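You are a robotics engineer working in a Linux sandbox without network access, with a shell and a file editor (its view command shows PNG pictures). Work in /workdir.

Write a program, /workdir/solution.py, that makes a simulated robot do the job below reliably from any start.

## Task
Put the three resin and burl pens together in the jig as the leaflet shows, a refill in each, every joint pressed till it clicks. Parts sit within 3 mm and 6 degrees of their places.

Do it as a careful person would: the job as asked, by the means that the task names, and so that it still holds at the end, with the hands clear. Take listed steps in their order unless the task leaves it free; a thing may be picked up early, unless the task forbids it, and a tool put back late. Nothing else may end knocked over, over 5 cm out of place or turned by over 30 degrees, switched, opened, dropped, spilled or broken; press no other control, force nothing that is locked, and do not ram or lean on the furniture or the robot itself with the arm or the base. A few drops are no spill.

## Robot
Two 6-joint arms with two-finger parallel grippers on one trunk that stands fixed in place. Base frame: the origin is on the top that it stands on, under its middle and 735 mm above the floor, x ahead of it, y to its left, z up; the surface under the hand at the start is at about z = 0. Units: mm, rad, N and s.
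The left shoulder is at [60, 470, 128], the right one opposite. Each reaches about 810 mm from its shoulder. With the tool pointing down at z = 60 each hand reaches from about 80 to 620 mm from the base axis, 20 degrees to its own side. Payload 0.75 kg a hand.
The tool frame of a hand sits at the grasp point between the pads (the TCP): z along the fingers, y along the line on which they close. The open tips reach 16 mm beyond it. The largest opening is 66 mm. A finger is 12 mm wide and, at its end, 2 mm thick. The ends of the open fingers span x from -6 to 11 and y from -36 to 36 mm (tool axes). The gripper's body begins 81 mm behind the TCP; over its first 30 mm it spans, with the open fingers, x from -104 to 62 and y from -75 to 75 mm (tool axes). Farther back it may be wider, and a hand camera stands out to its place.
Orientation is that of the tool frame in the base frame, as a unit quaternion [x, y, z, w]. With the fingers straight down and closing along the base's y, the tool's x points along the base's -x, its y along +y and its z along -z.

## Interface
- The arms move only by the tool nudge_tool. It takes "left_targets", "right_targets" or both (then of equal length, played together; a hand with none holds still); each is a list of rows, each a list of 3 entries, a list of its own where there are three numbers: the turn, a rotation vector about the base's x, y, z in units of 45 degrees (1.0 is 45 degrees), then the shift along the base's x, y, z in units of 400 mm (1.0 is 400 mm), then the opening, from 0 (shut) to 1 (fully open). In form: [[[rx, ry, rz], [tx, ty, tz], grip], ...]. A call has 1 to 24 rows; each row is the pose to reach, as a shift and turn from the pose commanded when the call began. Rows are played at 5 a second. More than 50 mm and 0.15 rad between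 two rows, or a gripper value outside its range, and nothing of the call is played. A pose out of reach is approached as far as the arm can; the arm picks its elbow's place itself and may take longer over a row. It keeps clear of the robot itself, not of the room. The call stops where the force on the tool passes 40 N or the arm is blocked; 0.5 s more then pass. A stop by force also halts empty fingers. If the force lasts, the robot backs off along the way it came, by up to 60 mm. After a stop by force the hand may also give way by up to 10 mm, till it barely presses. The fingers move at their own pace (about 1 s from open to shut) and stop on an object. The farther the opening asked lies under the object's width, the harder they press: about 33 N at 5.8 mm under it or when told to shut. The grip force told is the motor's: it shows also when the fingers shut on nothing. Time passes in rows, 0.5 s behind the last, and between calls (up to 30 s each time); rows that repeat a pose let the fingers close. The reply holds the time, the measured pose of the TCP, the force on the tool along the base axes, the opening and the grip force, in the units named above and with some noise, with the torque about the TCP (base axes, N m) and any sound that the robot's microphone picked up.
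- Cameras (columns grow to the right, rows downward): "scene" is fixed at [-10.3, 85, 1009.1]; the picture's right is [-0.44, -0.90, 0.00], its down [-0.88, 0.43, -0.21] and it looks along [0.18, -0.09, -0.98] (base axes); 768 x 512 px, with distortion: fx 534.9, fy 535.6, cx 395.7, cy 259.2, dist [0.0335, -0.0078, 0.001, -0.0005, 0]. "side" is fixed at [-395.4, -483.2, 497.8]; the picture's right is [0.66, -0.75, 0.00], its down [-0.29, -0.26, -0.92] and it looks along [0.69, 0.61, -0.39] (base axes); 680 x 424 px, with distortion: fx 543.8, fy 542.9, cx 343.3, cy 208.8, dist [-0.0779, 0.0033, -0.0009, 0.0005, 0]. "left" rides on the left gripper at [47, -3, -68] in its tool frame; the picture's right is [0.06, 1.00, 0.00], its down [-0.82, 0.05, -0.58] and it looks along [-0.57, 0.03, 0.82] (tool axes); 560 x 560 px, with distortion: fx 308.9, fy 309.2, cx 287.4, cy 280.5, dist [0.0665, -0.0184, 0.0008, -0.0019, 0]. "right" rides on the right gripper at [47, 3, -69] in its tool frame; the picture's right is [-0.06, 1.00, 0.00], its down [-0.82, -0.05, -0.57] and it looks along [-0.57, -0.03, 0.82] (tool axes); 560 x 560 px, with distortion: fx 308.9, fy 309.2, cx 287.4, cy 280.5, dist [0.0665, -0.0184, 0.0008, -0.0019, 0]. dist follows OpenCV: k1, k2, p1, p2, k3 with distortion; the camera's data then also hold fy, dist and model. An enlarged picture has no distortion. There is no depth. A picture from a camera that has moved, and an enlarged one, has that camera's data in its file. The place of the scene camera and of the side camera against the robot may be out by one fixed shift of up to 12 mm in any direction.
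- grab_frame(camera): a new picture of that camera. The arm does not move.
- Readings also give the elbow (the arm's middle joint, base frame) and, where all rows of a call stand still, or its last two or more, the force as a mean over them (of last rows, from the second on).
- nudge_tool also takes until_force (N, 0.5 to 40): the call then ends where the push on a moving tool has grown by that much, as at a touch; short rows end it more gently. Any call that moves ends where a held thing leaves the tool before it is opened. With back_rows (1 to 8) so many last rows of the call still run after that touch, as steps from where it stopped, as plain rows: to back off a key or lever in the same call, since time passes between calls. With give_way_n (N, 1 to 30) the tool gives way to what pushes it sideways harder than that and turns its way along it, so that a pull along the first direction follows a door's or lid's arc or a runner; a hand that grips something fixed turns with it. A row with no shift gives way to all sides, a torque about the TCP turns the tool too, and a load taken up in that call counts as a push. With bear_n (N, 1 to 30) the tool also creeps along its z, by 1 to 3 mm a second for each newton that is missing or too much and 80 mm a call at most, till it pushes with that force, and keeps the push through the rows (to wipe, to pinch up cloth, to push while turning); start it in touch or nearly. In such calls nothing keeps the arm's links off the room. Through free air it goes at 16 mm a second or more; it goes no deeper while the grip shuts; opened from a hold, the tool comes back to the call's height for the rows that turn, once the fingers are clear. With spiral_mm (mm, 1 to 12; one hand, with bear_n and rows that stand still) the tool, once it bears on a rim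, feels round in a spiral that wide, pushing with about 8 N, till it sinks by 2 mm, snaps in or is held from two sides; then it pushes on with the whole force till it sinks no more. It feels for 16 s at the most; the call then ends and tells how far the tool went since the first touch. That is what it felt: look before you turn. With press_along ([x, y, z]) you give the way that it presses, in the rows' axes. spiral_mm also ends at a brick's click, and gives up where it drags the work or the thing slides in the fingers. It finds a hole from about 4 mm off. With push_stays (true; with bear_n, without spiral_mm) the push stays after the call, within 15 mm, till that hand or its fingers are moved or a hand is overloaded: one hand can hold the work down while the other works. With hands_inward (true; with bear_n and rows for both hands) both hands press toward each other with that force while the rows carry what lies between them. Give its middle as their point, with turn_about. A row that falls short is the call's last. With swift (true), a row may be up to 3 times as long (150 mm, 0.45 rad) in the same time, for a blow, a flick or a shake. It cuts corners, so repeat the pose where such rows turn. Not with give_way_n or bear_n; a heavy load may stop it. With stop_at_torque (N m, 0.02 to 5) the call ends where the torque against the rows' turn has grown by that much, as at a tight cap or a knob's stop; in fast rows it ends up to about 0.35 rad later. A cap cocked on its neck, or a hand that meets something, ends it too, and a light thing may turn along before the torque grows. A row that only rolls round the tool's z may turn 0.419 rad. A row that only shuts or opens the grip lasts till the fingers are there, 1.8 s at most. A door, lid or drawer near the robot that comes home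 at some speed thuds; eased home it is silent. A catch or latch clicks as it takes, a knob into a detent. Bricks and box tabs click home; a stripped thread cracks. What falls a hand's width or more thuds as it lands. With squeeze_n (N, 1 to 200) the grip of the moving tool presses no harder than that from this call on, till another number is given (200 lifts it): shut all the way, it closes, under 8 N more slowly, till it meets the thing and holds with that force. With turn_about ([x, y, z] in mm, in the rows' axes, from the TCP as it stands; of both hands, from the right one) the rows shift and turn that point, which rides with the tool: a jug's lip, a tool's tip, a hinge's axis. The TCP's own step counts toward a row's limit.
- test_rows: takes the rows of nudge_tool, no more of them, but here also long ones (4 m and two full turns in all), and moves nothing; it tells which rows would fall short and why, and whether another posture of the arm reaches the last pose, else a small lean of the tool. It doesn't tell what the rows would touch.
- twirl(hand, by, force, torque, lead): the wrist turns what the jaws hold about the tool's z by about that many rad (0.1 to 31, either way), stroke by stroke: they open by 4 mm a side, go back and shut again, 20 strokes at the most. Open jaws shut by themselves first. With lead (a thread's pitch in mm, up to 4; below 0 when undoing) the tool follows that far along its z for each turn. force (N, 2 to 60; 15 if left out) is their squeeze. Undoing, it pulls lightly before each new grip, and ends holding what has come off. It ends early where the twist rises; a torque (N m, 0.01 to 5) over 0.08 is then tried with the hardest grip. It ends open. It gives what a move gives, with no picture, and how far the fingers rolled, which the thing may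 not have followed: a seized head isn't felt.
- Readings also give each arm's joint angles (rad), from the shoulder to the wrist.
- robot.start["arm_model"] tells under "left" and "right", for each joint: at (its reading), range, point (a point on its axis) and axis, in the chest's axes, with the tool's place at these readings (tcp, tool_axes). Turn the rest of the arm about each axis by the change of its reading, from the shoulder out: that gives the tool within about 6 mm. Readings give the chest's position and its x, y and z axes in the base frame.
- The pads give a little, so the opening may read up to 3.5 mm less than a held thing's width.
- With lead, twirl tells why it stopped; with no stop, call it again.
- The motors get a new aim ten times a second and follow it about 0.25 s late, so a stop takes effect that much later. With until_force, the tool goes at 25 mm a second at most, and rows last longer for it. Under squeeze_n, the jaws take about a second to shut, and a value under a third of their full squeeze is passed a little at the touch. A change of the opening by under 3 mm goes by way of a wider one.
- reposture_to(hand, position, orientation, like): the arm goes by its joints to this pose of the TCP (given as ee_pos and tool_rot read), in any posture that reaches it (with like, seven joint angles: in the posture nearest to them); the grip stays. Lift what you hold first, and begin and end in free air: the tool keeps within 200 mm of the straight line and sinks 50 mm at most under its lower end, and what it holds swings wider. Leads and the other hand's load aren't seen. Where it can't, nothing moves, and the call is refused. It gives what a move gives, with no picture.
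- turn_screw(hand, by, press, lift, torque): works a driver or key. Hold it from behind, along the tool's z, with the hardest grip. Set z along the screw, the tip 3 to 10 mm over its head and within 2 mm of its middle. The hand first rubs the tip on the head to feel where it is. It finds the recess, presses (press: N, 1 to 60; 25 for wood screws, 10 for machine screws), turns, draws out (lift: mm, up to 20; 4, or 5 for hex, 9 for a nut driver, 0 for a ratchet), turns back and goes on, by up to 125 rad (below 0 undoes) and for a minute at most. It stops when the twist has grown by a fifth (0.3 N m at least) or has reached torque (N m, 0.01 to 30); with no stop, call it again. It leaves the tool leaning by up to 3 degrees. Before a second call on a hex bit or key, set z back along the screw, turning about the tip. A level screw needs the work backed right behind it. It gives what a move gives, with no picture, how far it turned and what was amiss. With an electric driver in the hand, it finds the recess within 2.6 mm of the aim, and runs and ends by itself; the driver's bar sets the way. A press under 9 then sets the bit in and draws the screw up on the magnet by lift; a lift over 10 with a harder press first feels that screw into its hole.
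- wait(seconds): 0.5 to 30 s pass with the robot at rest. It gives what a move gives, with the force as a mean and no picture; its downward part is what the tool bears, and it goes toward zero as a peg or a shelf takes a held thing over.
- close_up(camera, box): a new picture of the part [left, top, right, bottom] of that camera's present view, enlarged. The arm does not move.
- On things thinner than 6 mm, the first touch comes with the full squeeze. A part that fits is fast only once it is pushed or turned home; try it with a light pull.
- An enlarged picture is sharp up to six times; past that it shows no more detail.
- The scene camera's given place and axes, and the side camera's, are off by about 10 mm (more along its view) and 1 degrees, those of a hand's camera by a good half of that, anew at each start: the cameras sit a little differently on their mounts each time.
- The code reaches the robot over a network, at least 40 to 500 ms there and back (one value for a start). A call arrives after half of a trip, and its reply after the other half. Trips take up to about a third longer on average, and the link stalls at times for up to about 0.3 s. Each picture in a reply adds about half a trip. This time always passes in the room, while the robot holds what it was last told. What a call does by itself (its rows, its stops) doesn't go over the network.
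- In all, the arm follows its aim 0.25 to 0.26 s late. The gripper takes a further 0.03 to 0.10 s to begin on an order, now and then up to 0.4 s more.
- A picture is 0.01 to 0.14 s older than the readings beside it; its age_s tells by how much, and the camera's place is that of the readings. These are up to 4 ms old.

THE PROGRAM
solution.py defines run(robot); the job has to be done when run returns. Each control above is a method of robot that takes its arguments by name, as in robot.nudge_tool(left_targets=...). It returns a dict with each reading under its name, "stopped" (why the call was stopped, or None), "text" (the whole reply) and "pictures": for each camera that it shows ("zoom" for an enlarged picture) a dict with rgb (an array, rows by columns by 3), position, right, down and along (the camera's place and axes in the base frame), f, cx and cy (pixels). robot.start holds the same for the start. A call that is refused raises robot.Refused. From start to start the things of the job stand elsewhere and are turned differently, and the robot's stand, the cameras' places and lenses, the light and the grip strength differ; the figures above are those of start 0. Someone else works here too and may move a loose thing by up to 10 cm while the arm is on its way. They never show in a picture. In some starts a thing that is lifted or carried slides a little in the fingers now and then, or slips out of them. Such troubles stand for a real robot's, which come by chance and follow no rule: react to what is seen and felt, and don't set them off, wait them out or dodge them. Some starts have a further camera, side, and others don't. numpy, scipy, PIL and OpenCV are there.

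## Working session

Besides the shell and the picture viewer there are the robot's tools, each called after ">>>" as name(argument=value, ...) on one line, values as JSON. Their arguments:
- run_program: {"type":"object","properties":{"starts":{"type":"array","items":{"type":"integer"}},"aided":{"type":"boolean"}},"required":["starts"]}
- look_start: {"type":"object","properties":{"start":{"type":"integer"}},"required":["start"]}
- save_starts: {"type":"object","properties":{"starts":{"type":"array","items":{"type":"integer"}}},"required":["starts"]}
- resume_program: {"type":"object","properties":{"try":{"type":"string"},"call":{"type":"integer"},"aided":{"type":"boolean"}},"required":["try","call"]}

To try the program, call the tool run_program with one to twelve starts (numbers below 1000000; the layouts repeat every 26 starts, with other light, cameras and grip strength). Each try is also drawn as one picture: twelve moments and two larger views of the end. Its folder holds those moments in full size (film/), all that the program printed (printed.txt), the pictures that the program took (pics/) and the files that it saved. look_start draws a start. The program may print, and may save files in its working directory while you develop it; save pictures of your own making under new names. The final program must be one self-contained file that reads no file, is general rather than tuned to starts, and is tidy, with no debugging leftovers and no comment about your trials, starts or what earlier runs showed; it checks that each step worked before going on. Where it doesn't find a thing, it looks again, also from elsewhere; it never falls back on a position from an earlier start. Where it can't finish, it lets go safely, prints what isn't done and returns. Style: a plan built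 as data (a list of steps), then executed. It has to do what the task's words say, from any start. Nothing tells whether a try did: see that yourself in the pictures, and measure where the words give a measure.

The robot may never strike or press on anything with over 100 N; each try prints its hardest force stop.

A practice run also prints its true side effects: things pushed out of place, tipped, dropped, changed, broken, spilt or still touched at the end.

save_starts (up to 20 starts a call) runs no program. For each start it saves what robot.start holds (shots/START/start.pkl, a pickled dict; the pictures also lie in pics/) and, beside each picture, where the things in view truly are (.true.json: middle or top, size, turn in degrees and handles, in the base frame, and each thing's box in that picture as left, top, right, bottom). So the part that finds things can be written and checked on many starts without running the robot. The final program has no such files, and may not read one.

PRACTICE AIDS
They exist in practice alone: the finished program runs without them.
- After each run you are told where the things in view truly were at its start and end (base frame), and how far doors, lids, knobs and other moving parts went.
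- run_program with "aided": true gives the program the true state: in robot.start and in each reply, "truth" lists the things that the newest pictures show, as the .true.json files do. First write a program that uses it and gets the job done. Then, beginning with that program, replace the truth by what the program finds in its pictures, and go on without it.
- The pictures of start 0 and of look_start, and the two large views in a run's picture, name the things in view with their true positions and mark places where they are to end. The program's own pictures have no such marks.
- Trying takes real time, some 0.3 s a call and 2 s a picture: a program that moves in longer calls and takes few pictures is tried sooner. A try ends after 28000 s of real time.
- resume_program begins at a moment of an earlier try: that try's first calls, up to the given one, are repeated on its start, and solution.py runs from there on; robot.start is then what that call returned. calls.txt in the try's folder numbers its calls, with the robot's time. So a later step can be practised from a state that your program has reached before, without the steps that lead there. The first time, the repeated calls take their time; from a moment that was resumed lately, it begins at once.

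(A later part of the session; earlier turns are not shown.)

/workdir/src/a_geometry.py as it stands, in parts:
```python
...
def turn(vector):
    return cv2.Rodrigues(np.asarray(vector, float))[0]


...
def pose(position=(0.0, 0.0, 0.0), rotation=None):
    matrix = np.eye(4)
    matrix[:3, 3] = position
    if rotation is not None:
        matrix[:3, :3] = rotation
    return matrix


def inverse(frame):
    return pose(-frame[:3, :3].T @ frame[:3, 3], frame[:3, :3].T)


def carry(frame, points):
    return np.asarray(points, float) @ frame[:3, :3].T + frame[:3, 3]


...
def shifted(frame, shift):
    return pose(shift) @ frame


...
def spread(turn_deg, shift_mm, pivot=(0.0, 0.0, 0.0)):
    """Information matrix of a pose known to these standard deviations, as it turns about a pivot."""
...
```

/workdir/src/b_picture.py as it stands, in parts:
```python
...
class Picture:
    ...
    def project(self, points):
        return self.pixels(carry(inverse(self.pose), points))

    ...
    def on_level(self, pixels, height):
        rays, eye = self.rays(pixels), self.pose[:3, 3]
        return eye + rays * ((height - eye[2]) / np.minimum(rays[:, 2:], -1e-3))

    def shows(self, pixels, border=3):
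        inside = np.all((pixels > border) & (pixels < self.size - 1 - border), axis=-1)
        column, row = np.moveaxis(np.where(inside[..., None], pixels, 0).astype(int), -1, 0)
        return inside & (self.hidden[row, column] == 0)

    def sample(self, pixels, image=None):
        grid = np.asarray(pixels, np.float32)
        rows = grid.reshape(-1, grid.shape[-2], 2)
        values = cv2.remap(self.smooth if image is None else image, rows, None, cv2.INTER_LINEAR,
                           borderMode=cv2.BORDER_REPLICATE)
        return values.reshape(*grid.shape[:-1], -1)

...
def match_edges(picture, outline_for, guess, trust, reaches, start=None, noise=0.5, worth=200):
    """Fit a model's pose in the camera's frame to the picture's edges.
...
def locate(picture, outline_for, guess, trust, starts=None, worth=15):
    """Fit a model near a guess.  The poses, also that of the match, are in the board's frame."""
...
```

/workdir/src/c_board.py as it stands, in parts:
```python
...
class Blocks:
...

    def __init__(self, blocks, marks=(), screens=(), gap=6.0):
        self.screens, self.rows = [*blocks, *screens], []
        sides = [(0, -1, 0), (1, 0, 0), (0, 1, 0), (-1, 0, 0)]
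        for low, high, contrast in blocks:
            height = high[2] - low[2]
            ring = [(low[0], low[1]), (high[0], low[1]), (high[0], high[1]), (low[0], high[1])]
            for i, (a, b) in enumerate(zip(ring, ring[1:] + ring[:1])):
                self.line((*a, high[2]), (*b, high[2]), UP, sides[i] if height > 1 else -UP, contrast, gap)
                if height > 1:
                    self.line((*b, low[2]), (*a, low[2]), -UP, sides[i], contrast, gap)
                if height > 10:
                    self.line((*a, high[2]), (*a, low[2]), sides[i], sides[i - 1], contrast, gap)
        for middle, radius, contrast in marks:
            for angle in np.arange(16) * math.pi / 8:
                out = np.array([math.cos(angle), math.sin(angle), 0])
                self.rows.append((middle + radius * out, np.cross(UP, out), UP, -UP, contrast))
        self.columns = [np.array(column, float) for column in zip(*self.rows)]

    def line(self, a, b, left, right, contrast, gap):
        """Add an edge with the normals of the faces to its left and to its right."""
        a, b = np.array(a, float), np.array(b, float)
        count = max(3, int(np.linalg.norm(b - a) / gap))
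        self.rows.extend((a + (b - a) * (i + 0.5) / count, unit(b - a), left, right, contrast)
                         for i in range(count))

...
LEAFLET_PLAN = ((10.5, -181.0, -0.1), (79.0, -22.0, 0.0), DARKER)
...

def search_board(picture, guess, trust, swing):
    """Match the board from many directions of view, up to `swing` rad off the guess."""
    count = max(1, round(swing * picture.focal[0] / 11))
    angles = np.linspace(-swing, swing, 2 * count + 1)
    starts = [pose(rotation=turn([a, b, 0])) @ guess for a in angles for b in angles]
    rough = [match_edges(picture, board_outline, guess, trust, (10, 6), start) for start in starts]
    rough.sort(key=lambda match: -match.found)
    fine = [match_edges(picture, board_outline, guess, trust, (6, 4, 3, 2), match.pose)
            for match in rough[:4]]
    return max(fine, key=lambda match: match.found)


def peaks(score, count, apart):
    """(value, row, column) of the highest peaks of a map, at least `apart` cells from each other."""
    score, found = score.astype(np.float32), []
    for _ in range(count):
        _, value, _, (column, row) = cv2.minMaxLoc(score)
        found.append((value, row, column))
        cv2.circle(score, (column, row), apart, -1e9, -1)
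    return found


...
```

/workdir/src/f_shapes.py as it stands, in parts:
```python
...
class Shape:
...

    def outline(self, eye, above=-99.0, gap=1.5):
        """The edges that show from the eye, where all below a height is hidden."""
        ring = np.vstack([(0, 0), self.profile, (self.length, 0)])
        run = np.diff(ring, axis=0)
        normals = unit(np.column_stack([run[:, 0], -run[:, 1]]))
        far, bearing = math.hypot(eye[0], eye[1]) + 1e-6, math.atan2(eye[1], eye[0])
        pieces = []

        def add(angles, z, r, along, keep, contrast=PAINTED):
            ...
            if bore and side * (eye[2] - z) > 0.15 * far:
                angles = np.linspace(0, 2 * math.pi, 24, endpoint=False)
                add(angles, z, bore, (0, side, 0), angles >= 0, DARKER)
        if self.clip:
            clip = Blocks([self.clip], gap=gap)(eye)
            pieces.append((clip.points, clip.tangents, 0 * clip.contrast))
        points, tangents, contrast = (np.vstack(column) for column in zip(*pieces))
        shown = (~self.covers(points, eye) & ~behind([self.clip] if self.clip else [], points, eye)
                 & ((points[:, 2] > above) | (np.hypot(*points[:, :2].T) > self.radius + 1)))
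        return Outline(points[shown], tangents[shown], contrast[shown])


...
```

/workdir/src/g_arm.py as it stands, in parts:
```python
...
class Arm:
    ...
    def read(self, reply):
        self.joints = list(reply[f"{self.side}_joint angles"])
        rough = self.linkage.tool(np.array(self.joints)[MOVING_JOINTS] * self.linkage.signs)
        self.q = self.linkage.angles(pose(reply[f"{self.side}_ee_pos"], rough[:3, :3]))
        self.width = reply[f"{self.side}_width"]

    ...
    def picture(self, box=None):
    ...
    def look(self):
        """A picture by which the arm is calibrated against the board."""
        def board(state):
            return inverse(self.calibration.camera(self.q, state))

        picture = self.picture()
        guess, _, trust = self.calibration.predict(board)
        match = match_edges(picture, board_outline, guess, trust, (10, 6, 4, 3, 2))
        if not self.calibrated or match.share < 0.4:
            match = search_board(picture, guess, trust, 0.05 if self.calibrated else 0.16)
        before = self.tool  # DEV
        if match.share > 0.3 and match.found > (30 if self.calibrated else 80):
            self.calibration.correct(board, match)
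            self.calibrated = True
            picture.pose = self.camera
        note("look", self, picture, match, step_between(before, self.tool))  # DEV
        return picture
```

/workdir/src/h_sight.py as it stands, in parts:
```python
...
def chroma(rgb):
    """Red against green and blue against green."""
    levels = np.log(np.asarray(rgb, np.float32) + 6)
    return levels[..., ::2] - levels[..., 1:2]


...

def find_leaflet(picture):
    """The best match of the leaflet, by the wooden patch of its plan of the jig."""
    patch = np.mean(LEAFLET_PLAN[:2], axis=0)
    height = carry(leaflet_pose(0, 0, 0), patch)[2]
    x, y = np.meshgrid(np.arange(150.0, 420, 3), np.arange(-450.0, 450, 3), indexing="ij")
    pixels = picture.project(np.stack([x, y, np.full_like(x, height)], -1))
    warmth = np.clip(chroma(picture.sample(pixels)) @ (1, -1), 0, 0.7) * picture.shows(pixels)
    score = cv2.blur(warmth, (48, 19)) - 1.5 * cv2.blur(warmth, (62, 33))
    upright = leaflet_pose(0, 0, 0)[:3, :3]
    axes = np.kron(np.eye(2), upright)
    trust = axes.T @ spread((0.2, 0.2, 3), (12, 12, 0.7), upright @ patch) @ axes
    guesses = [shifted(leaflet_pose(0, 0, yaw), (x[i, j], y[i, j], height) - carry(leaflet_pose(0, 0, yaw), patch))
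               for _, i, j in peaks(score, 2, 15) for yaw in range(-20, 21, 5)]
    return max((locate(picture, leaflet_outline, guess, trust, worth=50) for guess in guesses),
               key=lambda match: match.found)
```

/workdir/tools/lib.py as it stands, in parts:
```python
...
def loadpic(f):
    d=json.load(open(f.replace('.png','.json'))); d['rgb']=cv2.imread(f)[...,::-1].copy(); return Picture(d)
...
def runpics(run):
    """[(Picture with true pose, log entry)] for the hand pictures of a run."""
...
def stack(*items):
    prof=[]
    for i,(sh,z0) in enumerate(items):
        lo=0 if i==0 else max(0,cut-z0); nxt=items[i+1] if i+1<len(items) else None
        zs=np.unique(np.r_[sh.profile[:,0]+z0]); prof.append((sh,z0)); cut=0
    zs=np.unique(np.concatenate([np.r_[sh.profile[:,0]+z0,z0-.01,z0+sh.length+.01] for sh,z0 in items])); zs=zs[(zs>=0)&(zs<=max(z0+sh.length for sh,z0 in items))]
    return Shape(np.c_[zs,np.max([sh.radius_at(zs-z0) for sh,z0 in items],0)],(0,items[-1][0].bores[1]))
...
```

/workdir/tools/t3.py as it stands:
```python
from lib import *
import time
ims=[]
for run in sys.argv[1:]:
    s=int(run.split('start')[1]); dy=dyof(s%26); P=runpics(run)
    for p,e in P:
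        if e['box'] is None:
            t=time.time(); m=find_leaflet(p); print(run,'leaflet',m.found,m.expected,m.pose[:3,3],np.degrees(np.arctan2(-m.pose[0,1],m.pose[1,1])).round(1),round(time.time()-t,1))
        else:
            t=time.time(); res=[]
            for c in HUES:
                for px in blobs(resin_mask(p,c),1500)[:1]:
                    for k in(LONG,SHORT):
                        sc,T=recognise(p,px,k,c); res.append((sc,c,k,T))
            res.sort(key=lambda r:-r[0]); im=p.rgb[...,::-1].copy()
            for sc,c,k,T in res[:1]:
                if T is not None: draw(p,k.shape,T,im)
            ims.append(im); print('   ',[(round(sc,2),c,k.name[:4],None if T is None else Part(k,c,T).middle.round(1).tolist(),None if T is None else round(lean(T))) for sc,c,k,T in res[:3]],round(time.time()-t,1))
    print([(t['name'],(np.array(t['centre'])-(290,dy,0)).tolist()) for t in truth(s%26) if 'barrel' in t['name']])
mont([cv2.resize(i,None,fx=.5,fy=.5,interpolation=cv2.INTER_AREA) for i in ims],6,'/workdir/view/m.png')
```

```bash
cd /workdir; sed -i 's/def outline(self, eye, above=-99.0, gap=1.5)/def outline(self, eye, floor=-99.0, gap=1.5)/; s/((points\[:, 2\] > above)/((points[:, 2] > floor)/' src/f_shapes.py; python3 tools/t3.py 017_start3 017_start6 017_start24
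```

```text
017_start3 leaflet 102 136 [211.02  47.6    0.37] 7.1 0.3
    [(0.65, 'teal', 'shor', [-70.8, -329.4, 8.4], 91), (np.float64(0.35), 'teal', 'long', [-69.3, -321.6, 8.5], 89)] 0.3
017_start3 leaflet 48 117 [171.7  251.28   0.  ] 7.6 0.3
    [(np.float64(0.59), 'purple', 'shor', [115.9, -59.5, 39.2], 0), (np.float64(0.38), 'teal', 'long', [73.0, -59.5, 47.0], 0), (np.float64(0.31), 'purple', 'long', [150.7, -53.9, 7.6], 89)] 0.8
    [(0.58, 'red', 'shor', [-138.0, -224.0, 21.6], 0), (np.float64(0.12), 'red', 'long', [-133.2, -243.2, 8.2], 91)] 0.3
017_start3 leaflet 0 10 [160.92 541.58   0.01] -20.0 0.1
    [(0.72, 'red', 'long', [127.0, 163.5, 47.1], 0), (np.float64(0.24), 'red', 'shor', [148.5, 169.2, 21.5], 0), (np.float64(0.17), 'teal', 'shor', [273.7, 171.8, 7.9], 89)] 0.9
017_start3 leaflet 24 144 [158.18 203.94   0.1 ] -0.1 0.2
    [(0.97, 'purple', 'long', [6.7, 350.6, 8.1], 90), (np.float64(0.57), 'purple', 'shor', [6.7, 341.9, 8.1], 92)] 0.3
[('long teal barrel', [72.0, -70.0, 47.0]), ('short teal barrel', [-70.0, -342.0, 7.0]), ('long red barrel', [127.0, 164.0, 47.0]), ('short red barrel', [-138.0, -234.0, 21.0]), ('long purple barrel', [7.0, 350.0, 7.0])]
017_start6 leaflet 0 0 [151.93  63.35  -0.04] -21.1 0.1
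017_start6 leaflet 27 28 [179.33 288.75   0.08] -0.1 0.1
    [(np.float64(0.57), 'teal', 'shor', [-34.7, -202.9, 39.5], 0), (np.float64(0.18), 'teal', 'long', [-17.3, -214.5, 26.1], 89)] 0.3
017_start6 leaflet 63 212 [197.29 293.47   0.08] 0.2 0.3
    [(np.float64(0.65), 'red', 'long', [22.0, 173.0, 46.8], 0), (np.float64(0.28), 'red', 'shor', [34.7, 177.8, 26.0], 90)] 0.3
    [(0.79, 'red', 'shor', [97.5, 57.8, 39.3], 0), (np.float64(0.3), 'red', 'long', [129.3, 53.9, 26.2], 90)] 0.5
017_start6 leaflet 60 260 [206.39 289.74   0.16] -0.0 0.3
    [(0.94, 'teal', 'long', [187.7, 296.0, 8.3], 90), (np.float64(0.72), 'teal', 'shor', [181.6, 291.2, 8.1], 90)] 0.3
    [] 0.0
[('long teal barrel', [188.0, 296.0, 7.0]), ('short teal barrel', [-35.0, -203.0, 39.0]), ('long red barrel', [22.0, 173.0, 47.0]), ('short red barrel', [98.0, 58.0, 39.0]), ('long purple barrel', [-123.0, 320.0, 29.0])]
017_start24 leaflet 73 90 [184.82 -85.91   0.06] 3.9 0.3
017_start24 leaflet 149 223 [183.46 -90.22   0.63] 4.3 0.3
    [(0.85, 'teal', 'long', [-139.8, -40.8, 7.6], 91), (np.float64(0.62), 'teal', 'shor', [-131.9, -41.2, 8.2], 89)] 0.3
    [(np.float64(0.69), 'teal', 'shor', [-9.9, -131.8, 39.4], 0), (np.float64(0.2), 'purple', 'shor', [75.4, -104.0, 26.3], 90), (np.float64(0.19), 'purple', 'long', [83.1, -103.9, 26.6], 90)] 0.6
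    [(0.87, 'red', 'shor', [128.2, -38.9, 39.2], 0), (np.float64(0.38), 'red', 'long', [167.1, -31.7, 8.1], 88), (np.float64(0.16), 'purple', 'shor', [244.9, 9.2, 8.2], 90)] 0.8
017_start24 leaflet 59 183 [179.19 -28.16   0.17] 4.4 0.3
017_start24 leaflet 10 216 [152.37 466.75  -0.13] -19.5 0.2
    [(np.float64(0.47), 'red', 'long', [-149.8, 209.1, 28.8], 0), (np.float64(0.07), 'red', 'shor', [-144.4, 198.1, 8.0], 89)] 0.3
    [] 0.0
[('long teal barrel', [-140.0, -41.0, 7.0]), ('short teal barrel', [-10.0, -132.0, 39.0]), ('long red barrel', [-150.0, 209.0, 29.0]), ('short red barrel', [128.0, -39.0, 39.0]), ('long purple barrel', [-148.0, 285.0, 29.0])]
```

View /workdir/view/m.png

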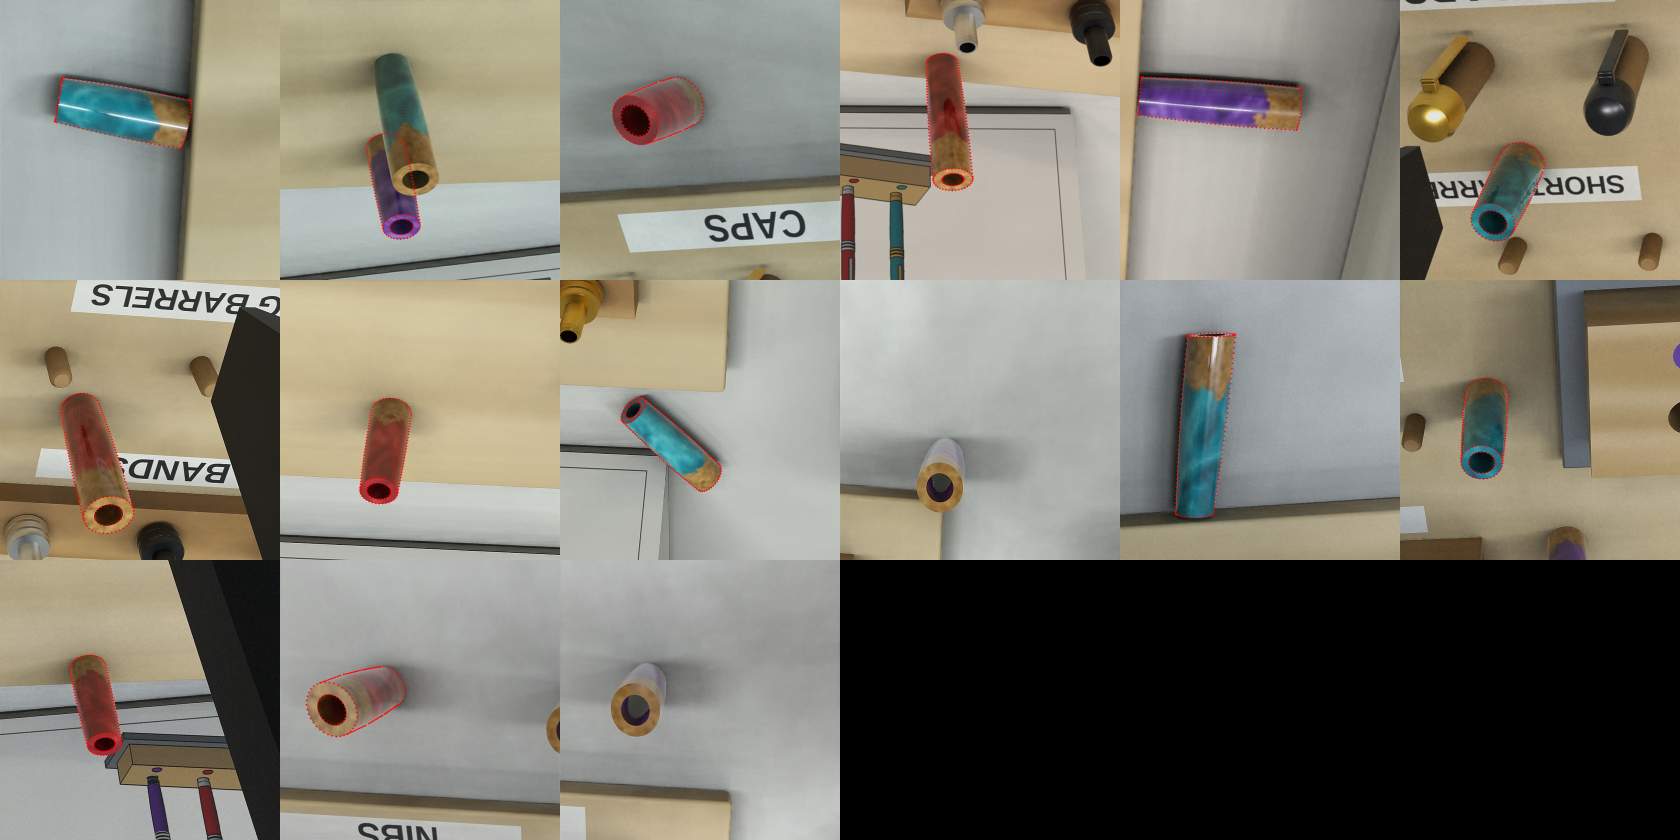

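```bash
cd /workdir; python3 - <<'E'
s=open('src/c_board.py').read()
s=s.replace('''        count = max(3, int(np.linalg.norm(b - a) / gap))
''','''        count = int(np.clip(np.linalg.norm(b - a) / gap, 3, 16 + np.linalg.norm(b - a) / gap / 6))
''')
s=s.replace("def __init__(self, blocks, marks=(), screens=(), gap=6.0)","def __init__(self, blocks, marks=(), screens=(), gap=3.0)")
a=s.index('def search_board'); b=s.index('def peaks')
s=s[:a]+'''def search_board(picture, guess, trust, swing):
    """Match the board from many directions of view, up to `swing` rad off the guess."""
    def best_of(starts, reaches, count):
        matches = [match_edges(picture, board_outline, guess, trust, reaches, start) for start in starts]
        return sorted(matches, key=lambda match: -match.found)[:count]

    angles = np.linspace(-swing, swing, 2 * max(1, round(swing * picture.focal[0] / 11)) + 1)
    rough = best_of([pose(rotation=turn([a, b, 0])) @ guess for a in angles for b in angles], (10, 6), 4)
    fine = best_of([match.pose for match in rough], (6, 4, 3, 2), 1)[0]
    return best_of([fine.pose @ pose((0, along, 0)) for along in range(-60, 61, 6)], (6, 4, 3, 2), 1)[0]


'''+s[b:]
open('src/c_board.py','w').write(s)
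s=open('src/h_sight.py').read()
a=s.index('def find_leaflet')
s=s[:a]+'''def find_leaflet(picture):
    """The best match of the leaflet, found by the wooden patch in its plan of the jig."""
    usual, patch = leaflet_pose(190, 0, 0), np.mean(LEAFLET_PLAN[:2], axis=0)
    up, across = np.meshgrid(np.arange(-60.0, 180, 3), np.arange(-480.0, 480, 3), indexing="ij")
    pixels = picture.project(carry(usual, np.stack([up, across, 0 * up], -1)))
    warmth = np.clip(chroma(picture.sample(pixels)) @ (1, -1), 0, 0.6) * picture.shows(pixels)
    score = 1.8 * cv2.blur(warmth, (46, 14)) - 1.8 * cv2.blur(warmth, (58, 26))
    axes = np.kron(np.eye(2), usual[:3, :3])
    trust = axes.T @ spread((0.2, 0.2, 3), (10, 10, 0.7), usual[:3, :3] @ patch) @ axes
    guesses = []
    for _, i, j in peaks(score, 3, 12):
        for frame in (leaflet_pose(0, 0, yaw) for yaw in range(-20, 21, 5)):
            middle = carry(frame, patch)
            guesses.append(shifted(frame, picture.on_level(pixels[i, j], middle[2])[0] - middle))
    return max((locate(picture, leaflet_outline, guess, trust, worth=50) for guess in guesses),
               key=lambda match: match.found)


'''
open('src/h_sight.py','w').write(s)
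s=open('src/g_arm.py').read()
s=s.replace("if not self.calibrated or match.share < 0.4:","if not self.calibrated or match.share < 0.7:")
open('src/g_arm.py','w').write(s)
E
cat > tools/t4.py <<'E'
from lib import *
import time
for run in sys.argv[1:]:
    for p,e in runpics(run):
        if e['box'] is None:
            t=time.time(); m=search_board(p,inverse(p.pose),spread(2,20),.05); T=inverse(m.pose); print(run,m.found,m.expected,(T-p.pose)[:3,3],round(time.time()-t,1),end=' '); p.pose=T
            m=find_leaflet(p); print('leaflet',m.found,m.expected,m.pose[:3,3],np.degrees(np.arctan2(-m.pose[0,1],m.pose[1,1])).round(1),round(time.time()-t,1))
E
python3 tools/t4.py 017_start3 017_start6 017_start24
cat > tools/t5.py <<'E'
from lib import *
im=np.full((700,700,3),255,np.uint8)
for f in glob.glob('/workdir/runs/017*/pics/*zoom.png'):
    p=loadpic(f); x=p.smooth[::4,::4].reshape(-1,3); c=chroma(x)
    for (u,v),k in zip(c,x): cv2.circle(im,(int(350+u*200),int(350-v*200)),0,tuple(float(a) for a in k[::-1]),-1)
for g in np.arange(-1.5,1.6,.5): cv2.line(im,(int(350+g*200),0),(int(350+g*200),700),(0,0,0),1); cv2.line(im,(0,int(350+g*200)),(700,int(350+g*200)),(0,0,0),1)
cv2.imwrite('/workdir/view/m.png',im)
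E
python3 tools/t5.py
```

```text
017_start3 234 250 [ -0.28 -11.51  -0.69] 0.4 leaflet 94 128 [209.62  35.03   0.71] 7.7 0.8
017_start3 335 345 [-0.12 -9.7  -0.35] 0.4 leaflet 132 214 [207.58  30.39   0.78] 7.9 0.8
017_start3 383 420 [ 1.22 -0.47 -0.88] 0.5 leaflet 146 240 [205.26  31.31   2.18] 8.8 0.9
017_start3 291 313 [-0.7  -1.27 -0.33] 0.4 leaflet 62 198 [ 60.31 350.47  -0.48] 0.5 0.8
017_start6 172 180 [-0.12 -0.71 -0.59] 0.4 leaflet 42 141 [  45.03 -144.88    0.04] 1.1 0.7
017_start6 297 319 [-0.18  0.04 -0.17] 0.4 leaflet 124 206 [207.27  83.45   0.74] -0.6 0.8
017_start6 395 416 [0.25 0.17 0.52] 0.5 leaflet 166 249 [209.1   78.33  -1.49] -0.5 0.9
017_start6 321 328 [-0.17 -0.76  0.29] 0.4 leaflet 68 200 [ 60.3  350.36  -0.36] 0.4 0.8
017_start24 128 128 [-0.68 -0.21  0.79] 0.3 leaflet 78 90 [186.31 -85.64   0.13] 3.6 0.7
017_start24 347 356 [0.19 0.54 0.07] 0.4 leaflet 126 215 [183.46 -89.69   0.67] 4.3 0.8
017_start24 348 360 [ 0.11 -0.57 -0.09] 0.4 leaflet 84 112 [181.41 -87.75   1.84] 4.5 0.8
017_start24 355 378 [-0.19  0.09  0.85] 0.4 leaflet 44 209 [ 58.89 347.87  -0.25] 0.3 0.8
```

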